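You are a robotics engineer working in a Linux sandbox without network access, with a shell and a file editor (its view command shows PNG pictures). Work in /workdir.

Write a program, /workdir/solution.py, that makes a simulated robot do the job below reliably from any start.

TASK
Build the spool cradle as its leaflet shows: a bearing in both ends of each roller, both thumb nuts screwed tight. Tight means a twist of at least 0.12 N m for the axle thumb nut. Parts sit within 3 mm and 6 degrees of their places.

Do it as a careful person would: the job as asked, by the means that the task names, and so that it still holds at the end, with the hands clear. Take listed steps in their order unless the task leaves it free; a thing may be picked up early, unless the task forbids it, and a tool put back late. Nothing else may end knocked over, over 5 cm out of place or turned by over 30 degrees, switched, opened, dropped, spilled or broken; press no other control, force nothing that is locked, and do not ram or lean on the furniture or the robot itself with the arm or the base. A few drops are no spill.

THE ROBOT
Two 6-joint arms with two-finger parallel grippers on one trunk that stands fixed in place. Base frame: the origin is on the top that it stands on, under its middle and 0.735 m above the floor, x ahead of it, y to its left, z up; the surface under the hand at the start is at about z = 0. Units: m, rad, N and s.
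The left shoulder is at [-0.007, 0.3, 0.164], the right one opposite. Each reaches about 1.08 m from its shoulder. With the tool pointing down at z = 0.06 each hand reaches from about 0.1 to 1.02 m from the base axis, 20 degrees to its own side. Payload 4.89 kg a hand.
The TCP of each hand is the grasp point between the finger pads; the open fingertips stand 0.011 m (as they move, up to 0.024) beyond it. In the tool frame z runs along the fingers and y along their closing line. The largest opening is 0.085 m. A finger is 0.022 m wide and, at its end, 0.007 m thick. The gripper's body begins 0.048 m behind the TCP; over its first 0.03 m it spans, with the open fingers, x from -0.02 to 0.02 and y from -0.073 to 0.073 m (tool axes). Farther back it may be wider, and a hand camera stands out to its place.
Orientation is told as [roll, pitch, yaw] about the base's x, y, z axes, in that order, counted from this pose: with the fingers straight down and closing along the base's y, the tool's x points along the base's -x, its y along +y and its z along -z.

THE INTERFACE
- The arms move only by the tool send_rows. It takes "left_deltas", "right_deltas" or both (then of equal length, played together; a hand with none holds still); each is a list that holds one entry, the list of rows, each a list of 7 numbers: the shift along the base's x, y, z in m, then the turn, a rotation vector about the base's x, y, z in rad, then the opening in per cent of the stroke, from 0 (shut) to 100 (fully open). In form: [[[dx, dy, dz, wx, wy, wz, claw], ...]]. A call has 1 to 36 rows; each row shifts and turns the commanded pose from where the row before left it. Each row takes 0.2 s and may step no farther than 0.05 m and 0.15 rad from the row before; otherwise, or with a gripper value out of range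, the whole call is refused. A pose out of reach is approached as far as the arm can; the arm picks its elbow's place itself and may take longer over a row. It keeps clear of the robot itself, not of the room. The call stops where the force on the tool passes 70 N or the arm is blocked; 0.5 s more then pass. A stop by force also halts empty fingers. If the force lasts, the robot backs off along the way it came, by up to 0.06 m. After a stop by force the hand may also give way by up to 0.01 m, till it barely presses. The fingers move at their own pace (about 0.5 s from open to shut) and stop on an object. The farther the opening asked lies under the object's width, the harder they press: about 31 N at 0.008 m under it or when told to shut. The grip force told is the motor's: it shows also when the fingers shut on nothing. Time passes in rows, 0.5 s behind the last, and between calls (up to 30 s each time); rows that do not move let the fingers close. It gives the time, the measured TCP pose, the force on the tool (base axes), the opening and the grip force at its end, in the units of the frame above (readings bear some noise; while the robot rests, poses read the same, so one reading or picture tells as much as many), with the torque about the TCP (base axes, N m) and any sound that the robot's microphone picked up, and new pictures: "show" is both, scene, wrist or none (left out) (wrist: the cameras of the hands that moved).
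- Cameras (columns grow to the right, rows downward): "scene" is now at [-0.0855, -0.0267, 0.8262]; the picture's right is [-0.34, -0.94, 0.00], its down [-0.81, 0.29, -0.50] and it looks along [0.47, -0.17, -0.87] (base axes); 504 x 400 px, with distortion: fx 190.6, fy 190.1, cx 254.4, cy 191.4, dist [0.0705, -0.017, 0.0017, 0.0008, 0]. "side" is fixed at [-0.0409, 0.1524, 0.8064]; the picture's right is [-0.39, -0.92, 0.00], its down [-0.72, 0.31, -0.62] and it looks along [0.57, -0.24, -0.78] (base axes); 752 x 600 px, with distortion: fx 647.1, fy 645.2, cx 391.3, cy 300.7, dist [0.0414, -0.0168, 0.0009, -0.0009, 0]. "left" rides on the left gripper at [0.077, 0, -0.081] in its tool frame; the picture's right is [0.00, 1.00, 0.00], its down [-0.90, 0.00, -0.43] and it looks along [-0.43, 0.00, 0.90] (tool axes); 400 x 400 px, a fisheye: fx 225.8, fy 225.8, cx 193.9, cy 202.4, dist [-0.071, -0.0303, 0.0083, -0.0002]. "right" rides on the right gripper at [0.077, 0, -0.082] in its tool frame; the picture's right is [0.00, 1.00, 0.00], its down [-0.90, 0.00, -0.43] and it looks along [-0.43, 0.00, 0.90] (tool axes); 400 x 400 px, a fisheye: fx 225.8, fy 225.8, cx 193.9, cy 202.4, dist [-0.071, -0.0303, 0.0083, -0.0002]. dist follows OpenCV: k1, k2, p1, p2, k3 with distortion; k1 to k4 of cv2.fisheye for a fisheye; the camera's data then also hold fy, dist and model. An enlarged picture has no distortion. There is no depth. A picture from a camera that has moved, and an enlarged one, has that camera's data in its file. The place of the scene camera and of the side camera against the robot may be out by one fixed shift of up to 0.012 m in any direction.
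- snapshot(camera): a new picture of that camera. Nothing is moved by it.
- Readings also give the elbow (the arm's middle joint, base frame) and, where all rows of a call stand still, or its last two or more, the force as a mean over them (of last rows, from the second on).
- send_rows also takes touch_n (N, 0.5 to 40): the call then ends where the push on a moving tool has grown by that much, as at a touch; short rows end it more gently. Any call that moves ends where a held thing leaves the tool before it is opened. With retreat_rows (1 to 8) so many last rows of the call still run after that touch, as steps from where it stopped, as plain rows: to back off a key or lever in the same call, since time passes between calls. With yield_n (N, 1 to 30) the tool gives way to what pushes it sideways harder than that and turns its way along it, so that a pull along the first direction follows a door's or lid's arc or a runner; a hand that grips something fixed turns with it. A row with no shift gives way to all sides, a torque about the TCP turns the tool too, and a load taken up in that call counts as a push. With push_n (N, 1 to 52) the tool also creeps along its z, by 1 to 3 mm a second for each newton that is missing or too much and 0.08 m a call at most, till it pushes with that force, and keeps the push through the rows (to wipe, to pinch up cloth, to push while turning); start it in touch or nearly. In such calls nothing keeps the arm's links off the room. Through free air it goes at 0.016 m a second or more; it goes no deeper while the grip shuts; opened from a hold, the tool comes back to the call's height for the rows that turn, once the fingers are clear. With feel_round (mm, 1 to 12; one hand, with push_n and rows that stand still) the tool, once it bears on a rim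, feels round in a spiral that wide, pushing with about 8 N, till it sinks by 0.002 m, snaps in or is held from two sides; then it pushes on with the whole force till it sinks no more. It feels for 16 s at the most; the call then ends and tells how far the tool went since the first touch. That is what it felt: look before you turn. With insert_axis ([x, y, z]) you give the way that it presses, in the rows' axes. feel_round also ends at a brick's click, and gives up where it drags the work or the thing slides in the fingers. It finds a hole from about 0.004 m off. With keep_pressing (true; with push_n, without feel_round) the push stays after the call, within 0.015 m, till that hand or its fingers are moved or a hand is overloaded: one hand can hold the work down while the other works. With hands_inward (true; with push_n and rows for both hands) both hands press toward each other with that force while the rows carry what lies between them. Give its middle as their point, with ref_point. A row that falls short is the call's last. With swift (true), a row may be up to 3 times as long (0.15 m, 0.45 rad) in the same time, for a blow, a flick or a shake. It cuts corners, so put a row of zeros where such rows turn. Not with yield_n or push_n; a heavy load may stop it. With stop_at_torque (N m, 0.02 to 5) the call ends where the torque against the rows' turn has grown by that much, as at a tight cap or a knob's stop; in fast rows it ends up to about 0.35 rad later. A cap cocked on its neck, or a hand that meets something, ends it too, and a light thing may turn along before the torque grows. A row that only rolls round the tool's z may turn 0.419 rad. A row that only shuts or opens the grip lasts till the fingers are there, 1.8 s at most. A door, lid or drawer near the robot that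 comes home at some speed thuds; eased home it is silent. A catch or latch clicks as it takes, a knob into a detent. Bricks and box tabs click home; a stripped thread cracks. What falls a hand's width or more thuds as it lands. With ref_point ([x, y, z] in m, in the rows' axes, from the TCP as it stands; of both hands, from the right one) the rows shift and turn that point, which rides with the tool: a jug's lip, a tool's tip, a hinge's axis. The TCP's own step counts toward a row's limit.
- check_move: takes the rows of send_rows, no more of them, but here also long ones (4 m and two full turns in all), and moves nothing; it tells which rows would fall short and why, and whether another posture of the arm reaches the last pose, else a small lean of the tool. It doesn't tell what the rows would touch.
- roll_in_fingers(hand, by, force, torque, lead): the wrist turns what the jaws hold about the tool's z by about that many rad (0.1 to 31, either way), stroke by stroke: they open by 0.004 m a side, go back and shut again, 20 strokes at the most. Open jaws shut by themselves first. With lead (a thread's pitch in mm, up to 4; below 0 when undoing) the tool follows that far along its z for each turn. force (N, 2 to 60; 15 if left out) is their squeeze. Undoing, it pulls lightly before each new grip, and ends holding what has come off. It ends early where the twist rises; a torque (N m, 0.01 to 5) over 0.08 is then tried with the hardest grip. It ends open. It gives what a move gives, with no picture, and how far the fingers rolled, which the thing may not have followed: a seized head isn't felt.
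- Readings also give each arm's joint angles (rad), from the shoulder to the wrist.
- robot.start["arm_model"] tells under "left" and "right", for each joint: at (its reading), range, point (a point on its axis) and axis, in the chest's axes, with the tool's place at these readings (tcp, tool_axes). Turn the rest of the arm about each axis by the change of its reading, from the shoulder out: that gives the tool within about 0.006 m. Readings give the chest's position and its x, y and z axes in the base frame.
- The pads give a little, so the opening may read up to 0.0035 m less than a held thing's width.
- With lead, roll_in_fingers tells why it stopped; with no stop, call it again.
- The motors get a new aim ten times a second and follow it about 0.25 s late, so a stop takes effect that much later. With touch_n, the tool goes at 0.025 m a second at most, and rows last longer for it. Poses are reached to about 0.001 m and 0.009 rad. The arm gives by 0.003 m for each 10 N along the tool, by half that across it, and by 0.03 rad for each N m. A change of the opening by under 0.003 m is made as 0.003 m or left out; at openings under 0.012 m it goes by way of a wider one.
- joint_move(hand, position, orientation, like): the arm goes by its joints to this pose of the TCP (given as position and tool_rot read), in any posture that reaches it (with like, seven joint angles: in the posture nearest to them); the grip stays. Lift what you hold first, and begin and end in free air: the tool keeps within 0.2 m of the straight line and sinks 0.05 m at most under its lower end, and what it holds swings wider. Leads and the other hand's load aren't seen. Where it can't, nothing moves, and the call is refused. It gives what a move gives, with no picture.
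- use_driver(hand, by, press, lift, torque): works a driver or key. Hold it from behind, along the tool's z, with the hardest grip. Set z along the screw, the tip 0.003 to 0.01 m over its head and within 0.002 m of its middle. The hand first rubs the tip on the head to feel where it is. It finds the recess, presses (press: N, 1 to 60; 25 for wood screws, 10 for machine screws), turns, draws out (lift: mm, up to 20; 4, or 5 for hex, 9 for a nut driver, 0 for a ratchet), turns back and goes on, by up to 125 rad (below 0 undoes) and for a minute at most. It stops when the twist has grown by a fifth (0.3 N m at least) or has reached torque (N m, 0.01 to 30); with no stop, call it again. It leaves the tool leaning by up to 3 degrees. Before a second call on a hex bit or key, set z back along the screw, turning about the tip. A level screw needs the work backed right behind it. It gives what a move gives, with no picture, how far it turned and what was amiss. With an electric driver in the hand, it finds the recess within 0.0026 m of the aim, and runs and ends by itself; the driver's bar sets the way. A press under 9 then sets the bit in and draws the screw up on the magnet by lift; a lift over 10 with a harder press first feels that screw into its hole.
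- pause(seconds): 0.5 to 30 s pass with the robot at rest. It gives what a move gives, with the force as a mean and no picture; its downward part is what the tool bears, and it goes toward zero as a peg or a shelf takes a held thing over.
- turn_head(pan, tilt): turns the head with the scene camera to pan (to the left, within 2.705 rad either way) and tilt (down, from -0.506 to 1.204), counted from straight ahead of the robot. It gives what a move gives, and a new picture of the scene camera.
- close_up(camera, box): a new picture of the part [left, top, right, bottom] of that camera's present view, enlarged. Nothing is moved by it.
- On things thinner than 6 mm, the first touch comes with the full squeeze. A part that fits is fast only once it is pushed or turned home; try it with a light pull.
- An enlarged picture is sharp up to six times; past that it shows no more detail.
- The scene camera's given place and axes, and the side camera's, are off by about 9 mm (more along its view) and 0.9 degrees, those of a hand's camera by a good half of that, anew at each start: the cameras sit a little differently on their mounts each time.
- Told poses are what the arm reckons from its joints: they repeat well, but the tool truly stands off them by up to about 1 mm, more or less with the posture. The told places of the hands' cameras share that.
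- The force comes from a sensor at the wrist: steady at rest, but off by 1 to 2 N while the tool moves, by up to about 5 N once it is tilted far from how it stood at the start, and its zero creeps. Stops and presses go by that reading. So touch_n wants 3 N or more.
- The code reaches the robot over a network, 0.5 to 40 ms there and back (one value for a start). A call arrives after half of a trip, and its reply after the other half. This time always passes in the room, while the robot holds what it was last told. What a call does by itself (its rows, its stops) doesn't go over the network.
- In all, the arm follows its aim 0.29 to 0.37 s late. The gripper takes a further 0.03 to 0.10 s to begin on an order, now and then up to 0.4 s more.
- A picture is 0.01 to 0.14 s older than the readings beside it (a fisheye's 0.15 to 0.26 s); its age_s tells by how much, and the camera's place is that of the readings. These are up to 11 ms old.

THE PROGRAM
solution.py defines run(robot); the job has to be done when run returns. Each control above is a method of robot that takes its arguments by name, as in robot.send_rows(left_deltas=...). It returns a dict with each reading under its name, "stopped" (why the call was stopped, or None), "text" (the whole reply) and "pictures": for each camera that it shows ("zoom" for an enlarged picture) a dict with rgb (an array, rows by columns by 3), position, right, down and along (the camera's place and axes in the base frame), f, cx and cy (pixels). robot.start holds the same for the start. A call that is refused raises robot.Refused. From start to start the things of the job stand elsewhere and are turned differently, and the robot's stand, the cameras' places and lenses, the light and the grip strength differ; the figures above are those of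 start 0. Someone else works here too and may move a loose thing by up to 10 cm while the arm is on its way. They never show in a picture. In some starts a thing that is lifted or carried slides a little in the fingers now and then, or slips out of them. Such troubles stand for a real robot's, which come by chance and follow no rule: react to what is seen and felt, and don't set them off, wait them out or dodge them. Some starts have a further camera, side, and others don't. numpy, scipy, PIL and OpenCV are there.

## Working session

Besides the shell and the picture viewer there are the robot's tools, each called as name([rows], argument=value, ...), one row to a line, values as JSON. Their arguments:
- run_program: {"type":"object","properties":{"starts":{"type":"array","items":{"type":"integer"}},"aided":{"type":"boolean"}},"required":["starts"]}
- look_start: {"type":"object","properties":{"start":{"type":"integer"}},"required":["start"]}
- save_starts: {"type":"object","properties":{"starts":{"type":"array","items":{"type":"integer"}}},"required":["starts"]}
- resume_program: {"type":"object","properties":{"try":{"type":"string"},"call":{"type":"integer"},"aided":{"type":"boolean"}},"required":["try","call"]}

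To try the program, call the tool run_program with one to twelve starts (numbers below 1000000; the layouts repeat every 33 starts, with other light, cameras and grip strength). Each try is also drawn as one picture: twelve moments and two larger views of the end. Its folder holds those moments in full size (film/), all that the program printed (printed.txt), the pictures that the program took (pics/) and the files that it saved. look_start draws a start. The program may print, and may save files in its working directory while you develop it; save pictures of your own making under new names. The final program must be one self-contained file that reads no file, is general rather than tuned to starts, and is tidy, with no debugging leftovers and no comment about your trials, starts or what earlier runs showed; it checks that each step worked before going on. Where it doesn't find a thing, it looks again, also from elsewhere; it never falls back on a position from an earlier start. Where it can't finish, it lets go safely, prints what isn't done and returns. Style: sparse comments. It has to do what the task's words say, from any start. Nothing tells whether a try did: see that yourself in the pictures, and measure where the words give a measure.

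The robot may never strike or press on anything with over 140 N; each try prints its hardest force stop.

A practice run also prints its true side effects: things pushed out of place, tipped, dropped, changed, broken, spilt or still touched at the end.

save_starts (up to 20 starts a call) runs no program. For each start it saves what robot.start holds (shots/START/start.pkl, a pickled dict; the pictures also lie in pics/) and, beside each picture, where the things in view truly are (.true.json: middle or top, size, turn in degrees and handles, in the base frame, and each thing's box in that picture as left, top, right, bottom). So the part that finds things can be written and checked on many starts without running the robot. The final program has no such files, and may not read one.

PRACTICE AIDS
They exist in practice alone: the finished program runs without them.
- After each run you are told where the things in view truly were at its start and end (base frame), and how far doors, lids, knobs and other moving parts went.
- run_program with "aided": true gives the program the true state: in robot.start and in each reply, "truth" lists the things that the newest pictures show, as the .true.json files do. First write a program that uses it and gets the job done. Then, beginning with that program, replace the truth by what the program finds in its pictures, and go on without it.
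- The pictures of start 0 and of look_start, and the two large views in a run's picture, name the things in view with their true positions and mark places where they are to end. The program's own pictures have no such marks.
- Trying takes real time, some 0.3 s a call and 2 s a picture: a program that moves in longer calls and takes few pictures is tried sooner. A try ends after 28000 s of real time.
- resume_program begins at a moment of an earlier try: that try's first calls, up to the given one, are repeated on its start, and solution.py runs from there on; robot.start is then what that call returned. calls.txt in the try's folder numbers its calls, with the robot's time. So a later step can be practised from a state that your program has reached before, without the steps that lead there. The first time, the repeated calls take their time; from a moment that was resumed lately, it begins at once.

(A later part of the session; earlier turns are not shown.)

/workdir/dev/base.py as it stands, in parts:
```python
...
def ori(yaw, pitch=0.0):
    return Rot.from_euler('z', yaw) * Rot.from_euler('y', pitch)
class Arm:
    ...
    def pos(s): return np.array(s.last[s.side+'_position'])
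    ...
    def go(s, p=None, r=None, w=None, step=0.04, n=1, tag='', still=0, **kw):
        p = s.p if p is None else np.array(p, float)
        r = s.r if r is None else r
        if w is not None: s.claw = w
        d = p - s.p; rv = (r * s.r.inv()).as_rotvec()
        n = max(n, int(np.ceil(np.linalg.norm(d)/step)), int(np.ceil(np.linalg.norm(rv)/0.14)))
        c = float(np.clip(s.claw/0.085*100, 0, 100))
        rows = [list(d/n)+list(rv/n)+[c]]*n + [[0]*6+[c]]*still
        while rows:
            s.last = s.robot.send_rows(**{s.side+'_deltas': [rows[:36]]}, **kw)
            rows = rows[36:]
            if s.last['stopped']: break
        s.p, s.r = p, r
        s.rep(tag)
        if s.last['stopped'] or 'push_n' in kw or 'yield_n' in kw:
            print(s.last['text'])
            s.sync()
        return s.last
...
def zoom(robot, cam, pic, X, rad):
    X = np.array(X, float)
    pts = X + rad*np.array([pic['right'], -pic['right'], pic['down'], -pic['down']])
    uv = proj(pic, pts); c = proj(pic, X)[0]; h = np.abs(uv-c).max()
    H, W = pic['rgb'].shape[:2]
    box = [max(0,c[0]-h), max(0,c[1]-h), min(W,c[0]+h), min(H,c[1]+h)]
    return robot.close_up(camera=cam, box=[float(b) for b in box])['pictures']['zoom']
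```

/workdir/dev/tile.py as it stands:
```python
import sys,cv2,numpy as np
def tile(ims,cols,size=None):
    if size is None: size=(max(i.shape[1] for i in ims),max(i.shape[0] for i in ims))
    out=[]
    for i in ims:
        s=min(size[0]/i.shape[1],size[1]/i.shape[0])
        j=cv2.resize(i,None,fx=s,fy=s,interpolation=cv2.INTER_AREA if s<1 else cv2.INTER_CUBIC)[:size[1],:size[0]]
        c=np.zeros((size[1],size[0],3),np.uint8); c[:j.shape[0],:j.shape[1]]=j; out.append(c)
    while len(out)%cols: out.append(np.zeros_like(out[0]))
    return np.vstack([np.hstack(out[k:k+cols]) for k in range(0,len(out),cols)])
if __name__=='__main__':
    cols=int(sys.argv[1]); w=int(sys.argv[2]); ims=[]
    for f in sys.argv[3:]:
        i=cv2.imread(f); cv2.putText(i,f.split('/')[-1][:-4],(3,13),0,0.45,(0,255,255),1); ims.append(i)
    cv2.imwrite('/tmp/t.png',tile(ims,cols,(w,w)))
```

```bash
cd /workdir; sed -i "s/            print(s.last\['text'\])/            print([l for l in s.last['text'].split('\\\\n') if not l.startswith(('left','right','chest','head','time'))])/" dev/base.py; cat > dev/e4.py <<'EOF'
def ext(w): return np.interp(w, [0, .012, .022, .029, .038, .056, .07, .085], [.0235, .0237, .0236, .0233, .0223, .019, .0155, .0105])
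def run(robot):
    L = Arm(robot, 'left')
    side = robot.start['pictures']['side']
    fish = robot.start['pictures']['left']
    def loc(q, P): return np.array(q[:2]) + Rot.from_euler('z', q[2]).apply([P[0], P[1], 0])[:2]
    F = (0.32944, -0.19733, 2.8233); K = (0.64726, -0.07368, 2.9414); C = (0.33849, 0.02163, -0.2186)
    def truth():
        r = robot.snapshot(camera='side')
        print('   TRUTH', [(t['name'].split()[-1], t['centre'], t['tilt']) for t in r['truth'] if np.hypot(t['centre'][0]-.33, t['centre'][1]+.197) < .07], [t['yaw'] for t in r['truth'] if 'frame' in t['name']])
    def pics():
        robot.close_up(camera='left', box=[134,170,254,290])
        zoom(robot, 'side', side, [F[0], F[1], 0.07], 0.09)
    def exact(p, r):
        L.go(p, r, still=2)
        for i in range(3):
            e = np.array(p) - L.pos
            if np.hypot(*e[:2]) < 0.0005: break
            L.go(L.p + e*[1,1,0], still=2, tag='  fix'); L.p = np.array(p, float)
    def pick(xy, yaw, w, wo, tipz):
        L.go([*L.p[:2], 0.23]); L.go([*xy, 0.23], ori(yaw), w=wo)
        exact([*xy, tipz+ext(w)+0.03], ori(yaw))
        L.go([*xy, tipz+ext(w)], touch_n=6, tag='down')
        L.go(w=max(0, w-0.01), still=2, tag='grip')
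        L.go(L.p+[0,0,0.03], step=0.005, tag='lift')
        L.go([*L.p[:2], 0.23])
        robot.close_up(camera='left', box=[134,170,254,290])
    def place(xy, yaw, w, wo, tip0, tip1, f=8):
        L.go([*xy, 0.23], ori(yaw))
        exact([*xy, tip0+ext(w)], ori(yaw)); pics()
        L.go([*xy, tip1+ext(w)], touch_n=f, step=0.002, tag='insert')
        print('   tip z', L.pos[2]-ext(w)); pics()
        L.go(w=wo, still=2, tag='release')
        L.go([*L.p[:2], 0.17]); truth()
    fy = F[2]-np.pi
    for s in (1,-1):
        pick(loc(K, (s*0.021, 0.05)), K[2]-np.pi, 0.012, 0.03, 0.062)
        place(loc(F, (s*0.015, -0.015)), fy, 0.012, 0.022, 0.057+0.031, 0.057+0.004)
    for s in (1,-1):
        pick(loc(K, (s*0.021, -0.049)), K[2]-np.pi, 0.022, 0.032, 0.009)
        place(loc(F, (s*0.044, 0.01)), fy, 0.022, 0.03, 0.113, 0.043)
    for s, xy in ((1,(0.2715,-0.082)), (-1,(0.5438,-0.1903))):
        pick(xy, -1.57, 0.038, 0.055, 0.058)
        place(loc(F, (s*0.044, 0.01)), fy, 0.038, 0.046, 0.058+0.114, 0.058+0.006)
    for s in (1,-1):
        pick(loc(K, (s*0.021, -0.007)), K[2]-np.pi, 0.022, 0.032, 0.0135)
        place(loc(F, (s*0.044, 0.01)), fy, 0.022, 0.03, 0.117, 0.075)
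EOF
cat dev/base.py dev/e4.py > solution.py
```

```text
(no output)
```

run_program(starts=[0], aided=true)

```text
start 0: the program ran to its end; ended at 186 s after 158 calls; force stops 0; side effects: none; picture: runs/007_start0/film.png
truly, at the start (base frame, m): cradle frame middle [0.33, -0.197, 0.055], turned 162.0 degrees; sealed roller bearing middle [0.678, -0.029, 0.015], turned 169.0 degrees; sealed roller bearing middle [0.637, -0.021, 0.015], turned 169.0 degrees; sealed roller bearing middle [0.67, -0.07, 0.015], turned 169.0 degrees; sealed roller bearing middle [0.629, -0.062, 0.015], turned 169.0 degrees; flanged roller middle [0.272, -0.082, 0.036], turned -114.0 degrees; axle spacer middle [0.483, -0.078, 0.004], turned 151.0 degrees; brace bar middle [0.659, -0.125, 0.051], turned 169.0 degrees; flanged roller middle [0.544, -0.19, 0.036], turned 123.0 degrees; axle spacer middle [0.187, -0.104, 0.004], turned 37.0 degrees; brace bar middle [0.618, -0.117, 0.051], turned 169.0 degrees; cradle cheek middle [0.339, 0.022, 0.004], turned -13.0 degrees; axle thumb nut middle [0.517, 0.023, 0.007], turned -107.0 degrees; axle thumb nut middle [0.255, -0.28, 0.007], turned 3.0 degrees; spool cradle leaflet middle [0.546, -0.414, 0.133], turned -170.0 degrees; bearing rack middle [0.648, -0.073, 0.011], turned 169.0 degrees
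truly, at the end (base frame, m): cradle frame middle [0.33, -0.198, 0.055], turned 161.0 degrees; sealed roller bearing middle [0.369, -0.221, 0.043], turned 161.0 degrees; sealed roller bearing middle [0.285, -0.193, 0.043], turned 162.0 degrees; sealed roller bearing middle [0.369, -0.221, 0.113], turned 162.0 degrees; sealed roller bearing middle [0.285, -0.193, 0.113], turned 162.0 degrees; flanged roller middle [0.285, -0.194, 0.075], turned -41.0 degrees; axle spacer middle [0.483, -0.078, 0.004], turned 151.0 degrees; brace bar middle [0.349, -0.188, 0.054], turned 162.0 degrees; flanged roller middle [0.369, -0.222, 0.076], turned -165.0 degrees; axle spacer middle [0.187, -0.104, 0.004], turned 37.0 degrees; brace bar middle [0.32, -0.179, 0.054], turned 161.0 degrees; cradle cheek middle [0.339, 0.022, 0.004], turned -13.0 degrees; axle thumb nut middle [0.517, 0.023, 0.007], turned -107.0 degrees; axle thumb nut middle [0.255, -0.28, 0.007], turned 3.0 degrees; spool cradle leaflet middle [0.546, -0.414, 0.133], turned -170.0 degrees; bearing rack middle [0.648, -0.074, 0.011], turned 169.0 degrees
8 p [0.669, -0.071, 0.2294] cmd [ 0.6692 -0.071   0.23  ] r [-0.01, 0.0, -0.196] F [-0.6, -0.6, -0.4] T [0.08, -0.09, 0.0] open 0.0329 g 0.1 stop None
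 t 169.8 p [0.669, -0.0711, 0.0668] cmd [ 0.6692 -0.071   0.0671] r [-0.009, -0.003, -0.195] F [-0.3, -0.3, 0.7] T [0.05, -0.04, 0.01] open 0.0329 g 0.1 stop None
down t 171.7 p [0.6687, -0.0713, 0.037] cmd [ 0.6692 -0.071   0.0371] r [-0.009, -0.003, -0.195] F [0.3, 0.1, 0.2] T [-0.02, 0.05, 0.0] open 0.0329 g 0.0 stop None
grip t 173.1 p [0.6687, -0.0713, 0.037] cmd [ 0.6692 -0.071   0.0371] r [-0.009, -0.003, -0.195] F [0.2, -0.1, 0.1] T [0.0, 0.03, -0.01] open 0.0221 g 28.2 stop None
lift t 175.0 p [0.6688, -0.0711, 0.0665] cmd [ 0.6692 -0.071   0.0671] r [-0.009, -0.003, -0.195] F [-0.1, -0.5, -0.3] T [0.08, 0.0, -0.02] open 0.0221 g 27.8 stop None
 t 176.6 p [0.6687, -0.0713, 0.2301] cmd [ 0.6692 -0.071   0.23  ] r [-0.009, -0.001, -0.195] F [-0.2, -0.5, -0.5] T [0.08, -0.01, -0.03] open 0.0221 g 27.7 stop None
 t 179.1 p [0.3675, -0.2207, 0.2295] cmd [ 0.3681 -0.2206  0.23  ] r [-0.003, 0.003, -0.311] F [0.5, -0.6, -0.4] T [0.1, 0.09, 0.0] open 0.0221 g 27.9 stop None
 t 180.7 p [0.3679, -0.221, 0.1522] cmd [ 0.3681 -0.2206  0.1406] r [0.0, 0.004, -0.311] F [-1.6, 3.1, 26.5] T [0.46, 0.16, 0.0] open 0.0221 g 27.6 stop None
insert t 183.9 p [0.368, -0.2211, 0.1349] cmd [ 0.3681 -0.2206  0.0986] r [-0.003, 0.005, -0.31] F [-0.3, 0.1, 2.0] T [0.12, -0.01, -0.01] open 0.0221 g 28.2 stop stopped in row 13 (left hand): the force on the tool changed by as much as was asked; the commanded pose now lies on the row's line, as far along as the tool got
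["stopped in row 13 (left hand): the force on the tool changed by as much as was asked; the commanded pose now lies on the row's line, as far along as the tool got"]
   tip z 0.1113
release t 185.4 p [0.3668, -0.2207, 0.135] cmd [ 0.368  -0.2211  0.1349] r [-0.004, -0.003, -0.311] F [0.2, -0.3, 0.2] T [0.05, 0.04, 0.0] open 0.0299 g 0.1 stop None
 t 186.3 p [0.3669, -0.2208, 0.1703] cmd [ 0.368  -0.2211  0.17  ] r [-0.004, -0.005, -0.311] F [0.1, 0.0, -0.2] T [0.01, 0.02, -0.04] open 0.0299 g 0.0 stop None
   TRUTH [('frame', [0.33, -0.198, 0.055], 0), ('bearing', [0.369, -0.221, 0.043], 0), ('bearing', [0.285, -0.193, 0.043], 0), ('bearing', [0.369, -0.221, 0.113], 1), ('bearing', [0.285, -0.193, 0.113], 0), ('roller', [0.285, -0.194, 0.075], 0), ('bar', [0.349, -0.188, 0.054], 0), ('roller', [0.369, -0.222, 0.076], 0), ('bar', [0.32, -0.179, 0.054], 0)] [161.0]
```

```bash
cd /workdir; grep -v -E '^ t ' $(ls -d runs/*/ | tail -1)printed.txt | cut -c1-330 | sed -e 's/the force on the tool changed.*//' -e 's/cmd \[[^]]*\]//' | grep -v -E '^(down|  fix)'
```

```text
grip t 7.8 p [0.6168, -0.1189, 0.0862]  r [0.002, -0.004, -0.199] F [0.3, 0.0, 0.6] T [0.01, 0.05, 0.0] open 0.012 g 23.4 stop None
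lift t 9.7 p [0.6165, -0.1187, 0.1162]  r [0.002, -0.004, -0.199] F [0.0, -0.3, -0.5] T [0.03, -0.01, -0.03] open 0.012 g 23.6 stop None
insert t 18.5 p [0.3206, -0.1783, 0.0891]  r [0.0, 0.0, -0.318] F [-0.3, 0.0, 1.1] T [0.01, -0.05, 0.01] open 0.012 g 23.5 stop stopped in row 14 (left hand): 
["stopped in row 14 (left hand): 
   tip z 0.0654
release t 20.0 p [0.3205, -0.1783, 0.0891]  r [0.0, 0.0, -0.318] F [-0.1, -0.2, 0.4] T [0.02, -0.01, 0.0] open 0.0216 g 0.0 stop None
   TRUTH [('frame', [0.33, -0.197, 0.055], 0), ('bar', [0.321, -0.179, 0.054], 0)] [162.0]
grip t 31.0 p [0.6575, -0.1268, 0.0857]  r [0.0, 0.0, -0.201] F [0.1, -0.1, 0.4] T [0.0, 0.0, -0.01] open 0.012 g 28.1 stop None
lift t 32.8 p [0.6577, -0.1266, 0.1157]  r [0.0, 0.0, -0.201] F [-0.1, -0.3, -0.6] T [0.04, 0.0, -0.04] open 0.012 g 28.0 stop None
insert t 42.7 p [0.3484, -0.188, 0.0887]  r [0.005, 0.0, -0.321] F [-1.2, 2.0, 6.8] T [0.04, 0.03, 0.01] open 0.012 g 28.3 stop None
   tip z 0.065
release t 44.6 p [0.3484, -0.188, 0.0887]  r [0.005, 0.0, -0.321] F [-0.2, -0.1, 0.4] T [0.02, -0.02, -0.01] open 0.0216 g 0.1 stop None
   TRUTH [('frame', [0.33, -0.197, 0.055], 0), ('bar', [0.35, -0.188, 0.054], 0), ('bar', [0.321, -0.179, 0.054], 0)] [162.0]
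grip t 56.1 p [0.6365, -0.0217, 0.0331]  r [0.002, -0.003, -0.204] F [-0.2, -0.1, 0.6] T [-0.01, -0.03, -0.01] open 0.0221 g 29.3 stop None
lift t 57.9 p [0.6366, -0.0218, 0.0629]  r [0.002, -0.003, -0.204] F [-0.2, -0.3, -0.5] T [0.04, -0.02, -0.02] open 0.0221 g 29.0 stop None
insert t 67.2 p [0.2854, -0.1935, 0.1289]  r [0.002, -0.005, -0.316] F [-0.3, 0.0, 0.7] T [0.04, -0.1, 0.01] open 0.0221 g 28.8 stop stopped in row 8 (left hand): 
["stopped in row 8 (left hand): 
   tip z 0.10529999999999999
release t 68.7 p [0.2842, -0.1933, 0.129]  r [0.002, -0.004, -0.325] F [0.0, -0.3, 0.2] T [0.03, 0.01, -0.02] open 0.0299 g 0.0 stop None
   TRUTH [('frame', [0.33, -0.198, 0.055], 0), ('bearing', [0.285, -0.194, 0.11], 0), ('bar', [0.35, -0.188, 0.054], 0), ('bar', [0.321, -0.179, 0.054], 0)] [162.0]
grip t 80.3 p [0.6772, -0.03, 0.0329]  r [-0.003, 0.004, -0.202] F [-0.1, -0.4, 0.1] T [0.06, 0.01, -0.01] open 0.0221 g 27.4 stop None
lift t 82.1 p [0.6778, -0.0303, 0.0623]  r [-0.003, 0.004, -0.202] F [-0.1, -0.6, -0.7] T [0.06, -0.02, -0.02] open 0.0221 g 27.8 stop None
insert t 90.0 p [0.3682, -0.2208, 0.1306]  r [-0.002, 0.002, -0.324] F [0.0, 0.0, 0.5] T [-0.03, -0.02, 0.01] open 0.0221 g 28.4 stop stopped in row 7 (left hand): 
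["stopped in row 7 (left hand): 
   tip z 0.107
release t 91.5 p [0.3682, -0.2208, 0.1306]  r [-0.002, 0.002, -0.324] F [-0.1, 0.0, 0.2] T [-0.02, 0.02, 0.01] open 0.0299 g 0.1 stop None
   TRUTH [('frame', [0.33, -0.198, 0.055], 0), ('bearing', [0.369, -0.221, 0.112], 0), ('bearing', [0.285, -0.194, 0.11], 0), ('bar', [0.35, -0.188, 0.054], 0), ('bar', [0.321, -0.179, 0.054], 0)] [162.0]
grip t 103.3 p [0.2706, -0.0816, 0.0803]  r [0.003, 0.002, -1.571] F [0.0, -0.2, -0.3] T [0.03, 0.0, 0.0] open 0.0375 g 25.6 stop None
lift t 105.1 p [0.2706, -0.0817, 0.1102]  r [0.003, 0.002, -1.571] F [-0.4, -0.4, -1.0] T [0.06, -0.06, -0.02] open 0.0375 g 25.7 stop None
insert t 113.3 p [0.2848, -0.1932, 0.1872]  r [0.002, 0.005, -0.323] F [-0.4, -0.4, -0.5] T [0.05, -0.06, -0.01] open 0.0375 g 25.3 stop stopped in row 7 (left hand): 
["stopped in row 7 (left hand): 
   tip z 0.1649
release t 114.8 p [0.2848, -0.1932, 0.1872]  r [0.002, 0.005, -0.323] F [-0.4, -0.4, -0.2] T [0.07, -0.05, 0.0] open 0.0465 g 0.1 stop None
   TRUTH [('frame', [0.33, -0.197, 0.055], 0), ('bearing', [0.368, -0.221, 0.112], 0), ('bearing', [0.285, -0.193, 0.109], 1), ('roller', [0.285, -0.193, 0.141], 1), ('bar', [0.349, -0.188, 0.054], 0), ('bar', [0.321, -0.178, 0.054], 0)] [161.0]
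grip t 127.9 p [0.543, -0.1908, 0.0811]  r [0.0, -0.002, -1.564] F [-0.3, 0.0, 1.3] T [0.01, -0.04, 0.0] open 0.0375 g 25.4 stop None
lift t 129.8 p [0.5428, -0.1907, 0.1102]  r [0.0, -0.002, -1.564] F [-0.3, -0.7, -0.7] T [0.1, -0.04, -0.03] open 0.0375 g 24.8 stop None
insert t 139.1 p [0.3681, -0.2204, 0.1894]  r [0.0, -0.002, -0.314] F [-0.2, -0.3, 1.1] T [0.02, -0.04, 0.01] open 0.0375 g 25.4 stop stopped in row 7 (left hand): 
["stopped in row 7 (left hand): 
   tip z 0.16710000000000003
release t 140.6 p [0.3681, -0.2204, 0.1894]  r [0.0, -0.002, -0.314] F [-0.5, 0.0, 0.4] T [0.01, -0.06, 0.01] open 0.0465 g 0.0 stop None
   TRUTH [('frame', [0.33, -0.196, 0.055], 0), ('bearing', [0.368, -0.22, 0.112], 1), ('bearing', [0.285, -0.192, 0.109], 1), ('roller', [0.284, -0.193, 0.141], 1), ('bar', [0.349, -0.187, 0.054], 0), ('roller', [0.368, -0.22, 0.145], 1), ('bar', [0.32, -0.178, 0.054], 0)] [161.0]
grip t 150.1 p [0.6285, -0.063, 0.0368]  r [0.003, -0.002, -0.199] F [0.2, -0.5, 0.5] T [0.07, 0.06, -0.01] open 0.0221 g 28.1 stop None
lift t 151.9 p [0.6282, -0.0628, 0.0672]  r [0.003, -0.002, -0.199] F [0.2, 0.0, -0.6] T [-0.01, 0.04, -0.02] open 0.0221 g 28.3 stop None
insert t 161.6 p [0.2847, -0.1929, 0.135]  r [0.004, 0.0, -0.321] F [0.8, -0.3, 1.8] T [0.08, 0.05, -0.01] open 0.0221 g 28.0 stop stopped in row 9 (left hand): 
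["stopped in row 9 (left hand): 
   tip z 0.11140000000000001
release t 163.0 p [0.2843, -0.1939, 0.1351]  r [-0.004, 0.0, -0.319] F [-0.1, -0.6, 0.2] T [0.11, 0.02, 0.0] open 0.0299 g 0.1 stop None
   TRUTH [('frame', [0.33, -0.197, 0.055], 0), ('bearing', [0.368, -0.22, 0.112], 1), ('bearing', [0.285, -0.193, 0.043], 0), ('bearing', [0.285, -0.193, 0.113], 0), ('roller', [0.285, -0.193, 0.075], 0), ('bar', [0.349, -0.187, 0.054], 0), ('roller', [0.368, -0.22, 0.145], 1), ('bar', [0.32, -0.178, 0.054], 0)] [162.0]
grip t 173.1 p [0.6687, -0.0713, 0.037]  r [-0.009, -0.003, -0.195] F [0.2, -0.1, 0.1] T [0.0, 0.03, -0.01] open 0.0221 g 28.2 stop None
lift t 175.0 p [0.6688, -0.0711, 0.0665]  r [-0.009, -0.003, -0.195] F [-0.1, -0.5, -0.3] T [0.08, 0.0, -0.02] open 0.0221 g 27.8 stop None
insert t 183.9 p [0.368, -0.2211, 0.1349]  r [-0.003, 0.005, -0.31] F [-0.3, 0.1, 2.0] T [0.12, -0.01, -0.01] open 0.0221 g 28.2 stop stopped in row 13 (left hand): 
["stopped in row 13 (left hand): 
   tip z 0.1113
release t 185.4 p [0.3668, -0.2207, 0.135]  r [-0.004, -0.003, -0.311] F [0.2, -0.3, 0.2] T [0.05, 0.04, 0.0] open 0.0299 g 0.1 stop None
   TRUTH [('frame', [0.33, -0.198, 0.055], 0), ('bearing', [0.369, -0.221, 0.043], 0), ('bearing', [0.285, -0.193, 0.043], 0), ('bearing', [0.369, -0.221, 0.113], 1), ('bearing', [0.285, -0.193, 0.113], 0), ('roller', [0.285, -0.194, 0.075], 0), ('bar', [0.349, -0.188, 0.054], 0), ('roller', [0.369, -0.222, 0.076], 0), ('bar', [
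```

```bash
cd /workdir/runs/007_start0/pics; ls *.png | tr '\n' ' '; python3 ../../../dev/tile.py 4 400 $(ls *zoom.png | sed -n '1p;2p;4p;5p;11p;12p;14p;15p;21p;22p;24p;25p')
```

```text
000_left.png 000_right.png 000_scene.png 000_side.png 009_zoom.png 013_zoom.png 014_zoom.png 017_zoom.png 018_zoom.png 021_side.png 032_zoom.png 037_zoom.png 038_zoom.png 041_zoom.png 042_zoom.png 045_side.png 056_zoom.png 061_zoom.png 062_zoom.png 065_zoom.png 066_zoom.png 069_side.png 080_zoom.png 084_zoom.png 085_zoom.png 087_zoom.png 088_zoom.png 092_side.png 104_zoom.png 109_zoom.png 110_zoom.png 112_zoom.png 113_zoom.png 117_side.png 130_zoom.png 136_zoom.png 137_zoom.png 139_zoom.png 140_zoom.png 143_side.png 153_zoom.png 158_zoom.png 159_zoom.png 161_zoom.png 162_zoom.png 165_side.png 174_zoom.png 178_zoom.png 179_zoom.png 181_zoom.png 182_zoom.png 185_side.png 
```

View /tmp/t.png

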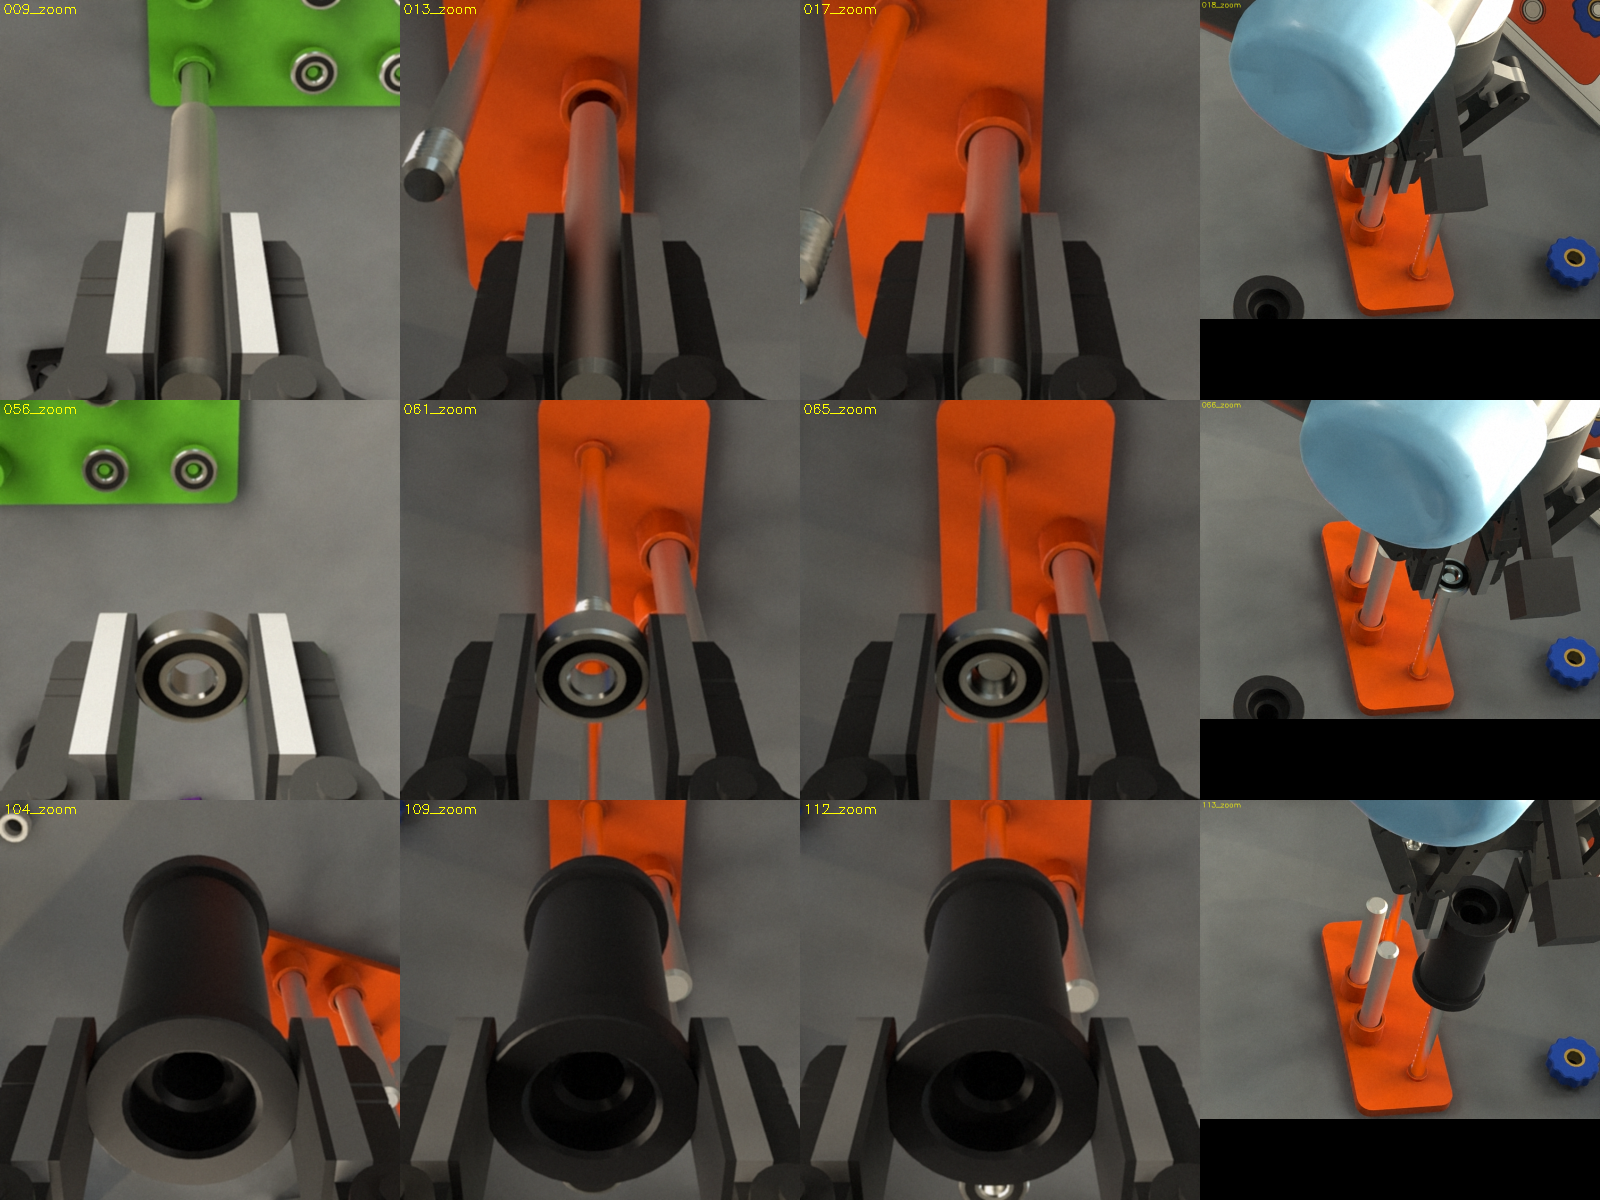

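```bash
cd /workdir; sed -n '46,58p' runs/007_start0/calls.txt; cat > dev/e5.py <<'EOF'
def ext(w): return np.interp(w, [0, .012, .022, .029, .038, .056, .07, .085], [.0235, .0237, .0236, .0233, .0223, .019, .0155, .0105])
def run(robot):
    L = Arm(robot, 'left'); L.claw = 0.012
    side = robot.snapshot(camera='side')['pictures']['side']
    def loc(q, P): return np.array(q[:2]) + Rot.from_euler('z', q[2]).apply([P[0], P[1], 0])[:2]
    F = (0.32944, -0.19733, 2.8233); K = (0.64726, -0.07368, 2.9414); C = (0.33849, 0.02163, -0.2186)
    def truth():
        r = robot.snapshot(camera='side')
        print('   TRUTH', [(t['name'].split()[-1], t['centre'], t['tilt']) for t in r['truth'] if np.hypot(t['centre'][0]-.33, t['centre'][1]+.197) < .07], [t['yaw'] for t in r['truth'] if 'frame' in t['name']])
    def pics():
        robot.close_up(camera='left', box=[134,170,254,290])
        zoom(robot, 'side', side, [F[0], F[1], 0.07], 0.09)
    def exact(p, r):
        L.go(p, r, still=2)
        for i in range(3):
            e = np.array(p) - L.pos
            if np.hypot(*e[:2]) < 0.0005: break
            L.go(L.p + e*[1,1,0], still=2, tag='  fix'); L.p = np.array(p, float)
    def pick(xy, yaw, w, wo, tipz):
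        L.go([*L.p[:2], 0.23]); L.go([*xy, 0.23], ori(yaw), w=wo)
        exact([*xy, tipz+ext(w)+0.03], ori(yaw))
        L.go([*xy, tipz+ext(w)], touch_n=6, tag='down')
        L.go(w=max(0, w-0.01), still=2, tag='grip')
        L.go(L.p+[0,0,0.03], step=0.005, tag='lift')
        L.go([*L.p[:2], 0.23])
    def slide(z1, dz=0.003, fmax=42):
        while L.p[2] > z1:
            r = L.go(L.p-[0,0,dz], still=2, n=2, tag='slide')
            if r['left_ft_force'][2] > fmax: break
    fy = F[2]-np.pi
    for s in (1, -1):
        xy = loc(F, (s*0.044, 0.01))
        if s == -1:
            pick(loc(K, (s*0.021, -0.049)), K[2]-np.pi, 0.022, 0.032, 0.009)
            L.go([*xy, 0.23], ori(fy)); exact([*xy, 0.113+0.0236], ori(fy))
        slide(0.105, dz=0.002 if s == 1 else 0.004); slide(0.07, 0.006); pics(); truth()
        L.go(L.p+[0,0,0.005], still=2, tag='relax')
        L.go(w=0.03, still=2, tag='release')
        L.go([*xy, 0.087]); truth()
        th = 0.6; out = Rot.from_euler('z', F[2]).apply([s, 0, 0])
        lean = Rot.from_rotvec(np.cross([0,0,1], out)*th)
        u = lean.apply([0,0,1]); v = lean.apply(out)
        def at(z): return np.array([*xy, z]) + 0.0237*u - 0.010*v
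        L.go(at(0.064), lean*ori(fy), w=0.013, still=2, tag='leant'); pics()
        L.go(at(0.03), touch_n=5, step=0.003, tag='touch')
        slide(at(0.002)[2], 0.004); pics()
        L.go(L.p+[0,0,0.02], tag='up'); truth()
        L.go(at(0.07), w=0.03); L.go([*xy, 0.1], ori(fy)); L.go([*xy, 0.17])
EOF
cat dev/base.py dev/e5.py > solution.py
```

```text
46 59.6 s send_rows
47 59.6 s close_up
48 62.2 s send_rows
49 63.9 s send_rows
50 65.1 s send_rows
51 65.1 s close_up
52 65.2 s close_up
53 67.2 s send_rows
54 67.2 s close_up
55 67.3 s close_up
56 68.7 s send_rows
57 69.8 s send_rows
58 69.8 s snapshot
```

resume_program(try="007_start0", call=50, aided=true)

```text
start 0: the program ran to its end; ended at 196 s after 106 calls; force stops 0; side effects: none; picture: runs/008_start0/film.png
truly, at the start (base frame, m): cradle frame middle [0.33, -0.197, 0.055], turned 162.0 degrees; sealed roller bearing middle [0.678, -0.029, 0.015], turned 169.0 degrees; sealed roller bearing middle [0.637, -0.021, 0.015], turned 169.0 degrees; sealed roller bearing middle [0.67, -0.07, 0.015], turned 169.0 degrees; sealed roller bearing middle [0.629, -0.062, 0.015], turned 169.0 degrees; flanged roller middle [0.272, -0.082, 0.036], turned -114.0 degrees; axle spacer middle [0.483, -0.078, 0.004], turned 151.0 degrees; brace bar middle [0.659, -0.125, 0.051], turned 169.0 degrees; flanged roller middle [0.544, -0.19, 0.036], turned 123.0 degrees; axle spacer middle [0.187, -0.104, 0.004], turned 37.0 degrees; brace bar middle [0.618, -0.117, 0.051], turned 169.0 degrees; cradle cheek middle [0.339, 0.022, 0.004], turned -13.0 degrees; axle thumb nut middle [0.517, 0.023, 0.007], turned -107.0 degrees; axle thumb nut middle [0.255, -0.28, 0.007], turned 3.0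 degrees; spool cradle leaflet middle [0.546, -0.414, 0.133], turned -170.0 degrees; bearing rack middle [0.648, -0.073, 0.011], turned 169.0 degrees
truly, at the end (base frame, m): cradle frame middle [0.333, -0.2, 0.055], turned 162.0 degrees; sealed roller bearing middle [0.229, -0.209, 0.004], turned -76.0 degrees; sealed roller bearing middle [0.288, -0.196, 0.015], turned 163.0 degrees; sealed roller bearing middle [0.67, -0.071, 0.015], turned 169.0 degrees; sealed roller bearing middle [0.628, -0.063, 0.015], turned 169.0 degrees; flanged roller middle [0.272, -0.082, 0.036], turned -114.0 degrees; axle spacer middle [0.483, -0.078, 0.004], turned 151.0 degrees; brace bar middle [0.352, -0.19, 0.054], turned 162.0 degrees; flanged roller middle [0.544, -0.19, 0.036], turned 123.0 degrees; axle spacer middle [0.187, -0.104, 0.004], turned 37.0 degrees; brace bar middle [0.323, -0.181, 0.054], turned 161.0 degrees; cradle cheek middle [0.339, 0.022, 0.004], turned -13.0 degrees; axle thumb nut middle [0.517, 0.023, 0.007], turned -107.0 degrees; axle thumb nut middle [0.255, -0.28, 0.007], turned 3.0 degrees; spool cradle leaflet middle [0.546, -0.414, 0.133], turned -170.0 degrees; bearing rack middle [0.648, -0.074, 0.011], turned 169.0 degrees
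 g 0.1 stop None
   TRUTH [('frame', [0.332, -0.2, 0.055], 0), ('bearing', [0.288, -0.196, 0.015], 0), ('bar', [0.352, -0.19, 0.054], 0), ('bar', [0.323, -0.181, 0.054], 0)] [162.0]
leant t 177.7 p [0.3727, -0.2219, 0.0895] cmd [ 0.373  -0.2222  0.0892] r [-0.001, 0.603, -0.317] F [0.4, -1.9, 1.5] T [0.14, -0.06, -0.18] open 0.0129 g 0.0 stop None
touch t 180.8 p [0.3726, -0.2221, 0.055] cmd [ 0.373  -0.2222  0.0552] r [-0.001, 0.603, -0.317] F [0.0, -1.2, 2.0] T [0.07, -0.15, -0.12] open 0.0129 g 0.0 stop None
slide t 182.3 p [0.3728, -0.222, 0.0512] cmd [ 0.373  -0.2222  0.0512] r [-0.001, 0.603, -0.317] F [-0.3, -1.2, 2.2] T [0.05, -0.19, -0.13] open 0.0129 g 0.0 stop None
slide t 183.7 p [0.3728, -0.2221, 0.0479] cmd [ 0.373  -0.2222  0.0472] r [-0.001, 0.603, -0.317] F [-0.1, -1.3, 2.1] T [0.07, -0.18, -0.14] open 0.0129 g 0.1 stop None
slide t 185.2 p [0.3727, -0.222, 0.0434] cmd [ 0.373  -0.2222  0.0432] r [-0.001, 0.603, -0.317] F [0.2, -1.0, 2.3] T [0.02, -0.14, -0.1] open 0.0129 g 0.0 stop None
slide t 186.6 p [0.3727, -0.2221, 0.0395] cmd [ 0.373  -0.2222  0.0392] r [-0.001, 0.603, -0.317] F [0.1, -1.0, 2.1] T [0.02, -0.14, -0.11] open 0.0129 g 0.1 stop None
slide t 188.1 p [0.3726, -0.2221, 0.0356] cmd [ 0.373  -0.2222  0.0352] r [-0.001, 0.603, -0.317] F [0.2, -1.3, 1.7] T [0.06, -0.1, -0.14] open 0.0129 g 0.1 stop None
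slide t 189.5 p [0.3731, -0.2223, 0.0335] cmd [ 0.373  -0.2222  0.0312] r [0.0, 0.604, -0.317] F [-0.4, -0.9, 6.1] T [0.09, -0.06, -0.15] open 0.0131 g 0.5 stop None
slide t 190.9 p [0.3731, -0.2223, 0.0334] cmd [ 0.373  -0.2222  0.0272] r [0.0, 0.605, -0.318] F [-2.7, 1.5, 16.9] T [0.22, 0.03, -0.17] open 0.0131 g 0.4 stop None
up t 191.8 p [0.3728, -0.2222, 0.0476] cmd [ 0.373  -0.2222  0.0472] r [-0.002, 0.602, -0.318] F [0.0, -1.0, 1.2] T [0.07, -0.08, -0.13] open 0.0129 g 0.1 stop None
   TRUTH [('frame', [0.333, -0.2, 0.055], 0), ('bearing', [0.288, -0.196, 0.015], 0), ('bar', [0.352, -0.19, 0.054], 0), ('bar', [0.323, -0.181, 0.054], 0)] [162.0]
 t 192.9 p [0.3728, -0.2221, 0.0956] cmd [ 0.373  -0.2222  0.0952] r [-0.002, 0.6, -0.318] F [0.6, -1.1, 1.1] T [0.06, -0.01, -0.15] open 0.0299 g 0.0 stop None
 t 194.6 p [0.3678, -0.2205, 0.1007] cmd [ 0.3681 -0.2206  0.1   ] r [0.003, 0.003, -0.316] F [0.0, 0.1, -0.5] T [-0.02, -0.01, 0.0] open 0.0299 g 0.1 stop None
 t 195.6 p [0.3674, -0.2199, 0.1712] cmd [ 0.3681 -0.2206  0.17  ] r [0.003, 0.003, -0.318] F [0.2, -0.3, -0.3] T [0.06, 0.04, -0.01] open 0.0299 g 0.1 stop None
```

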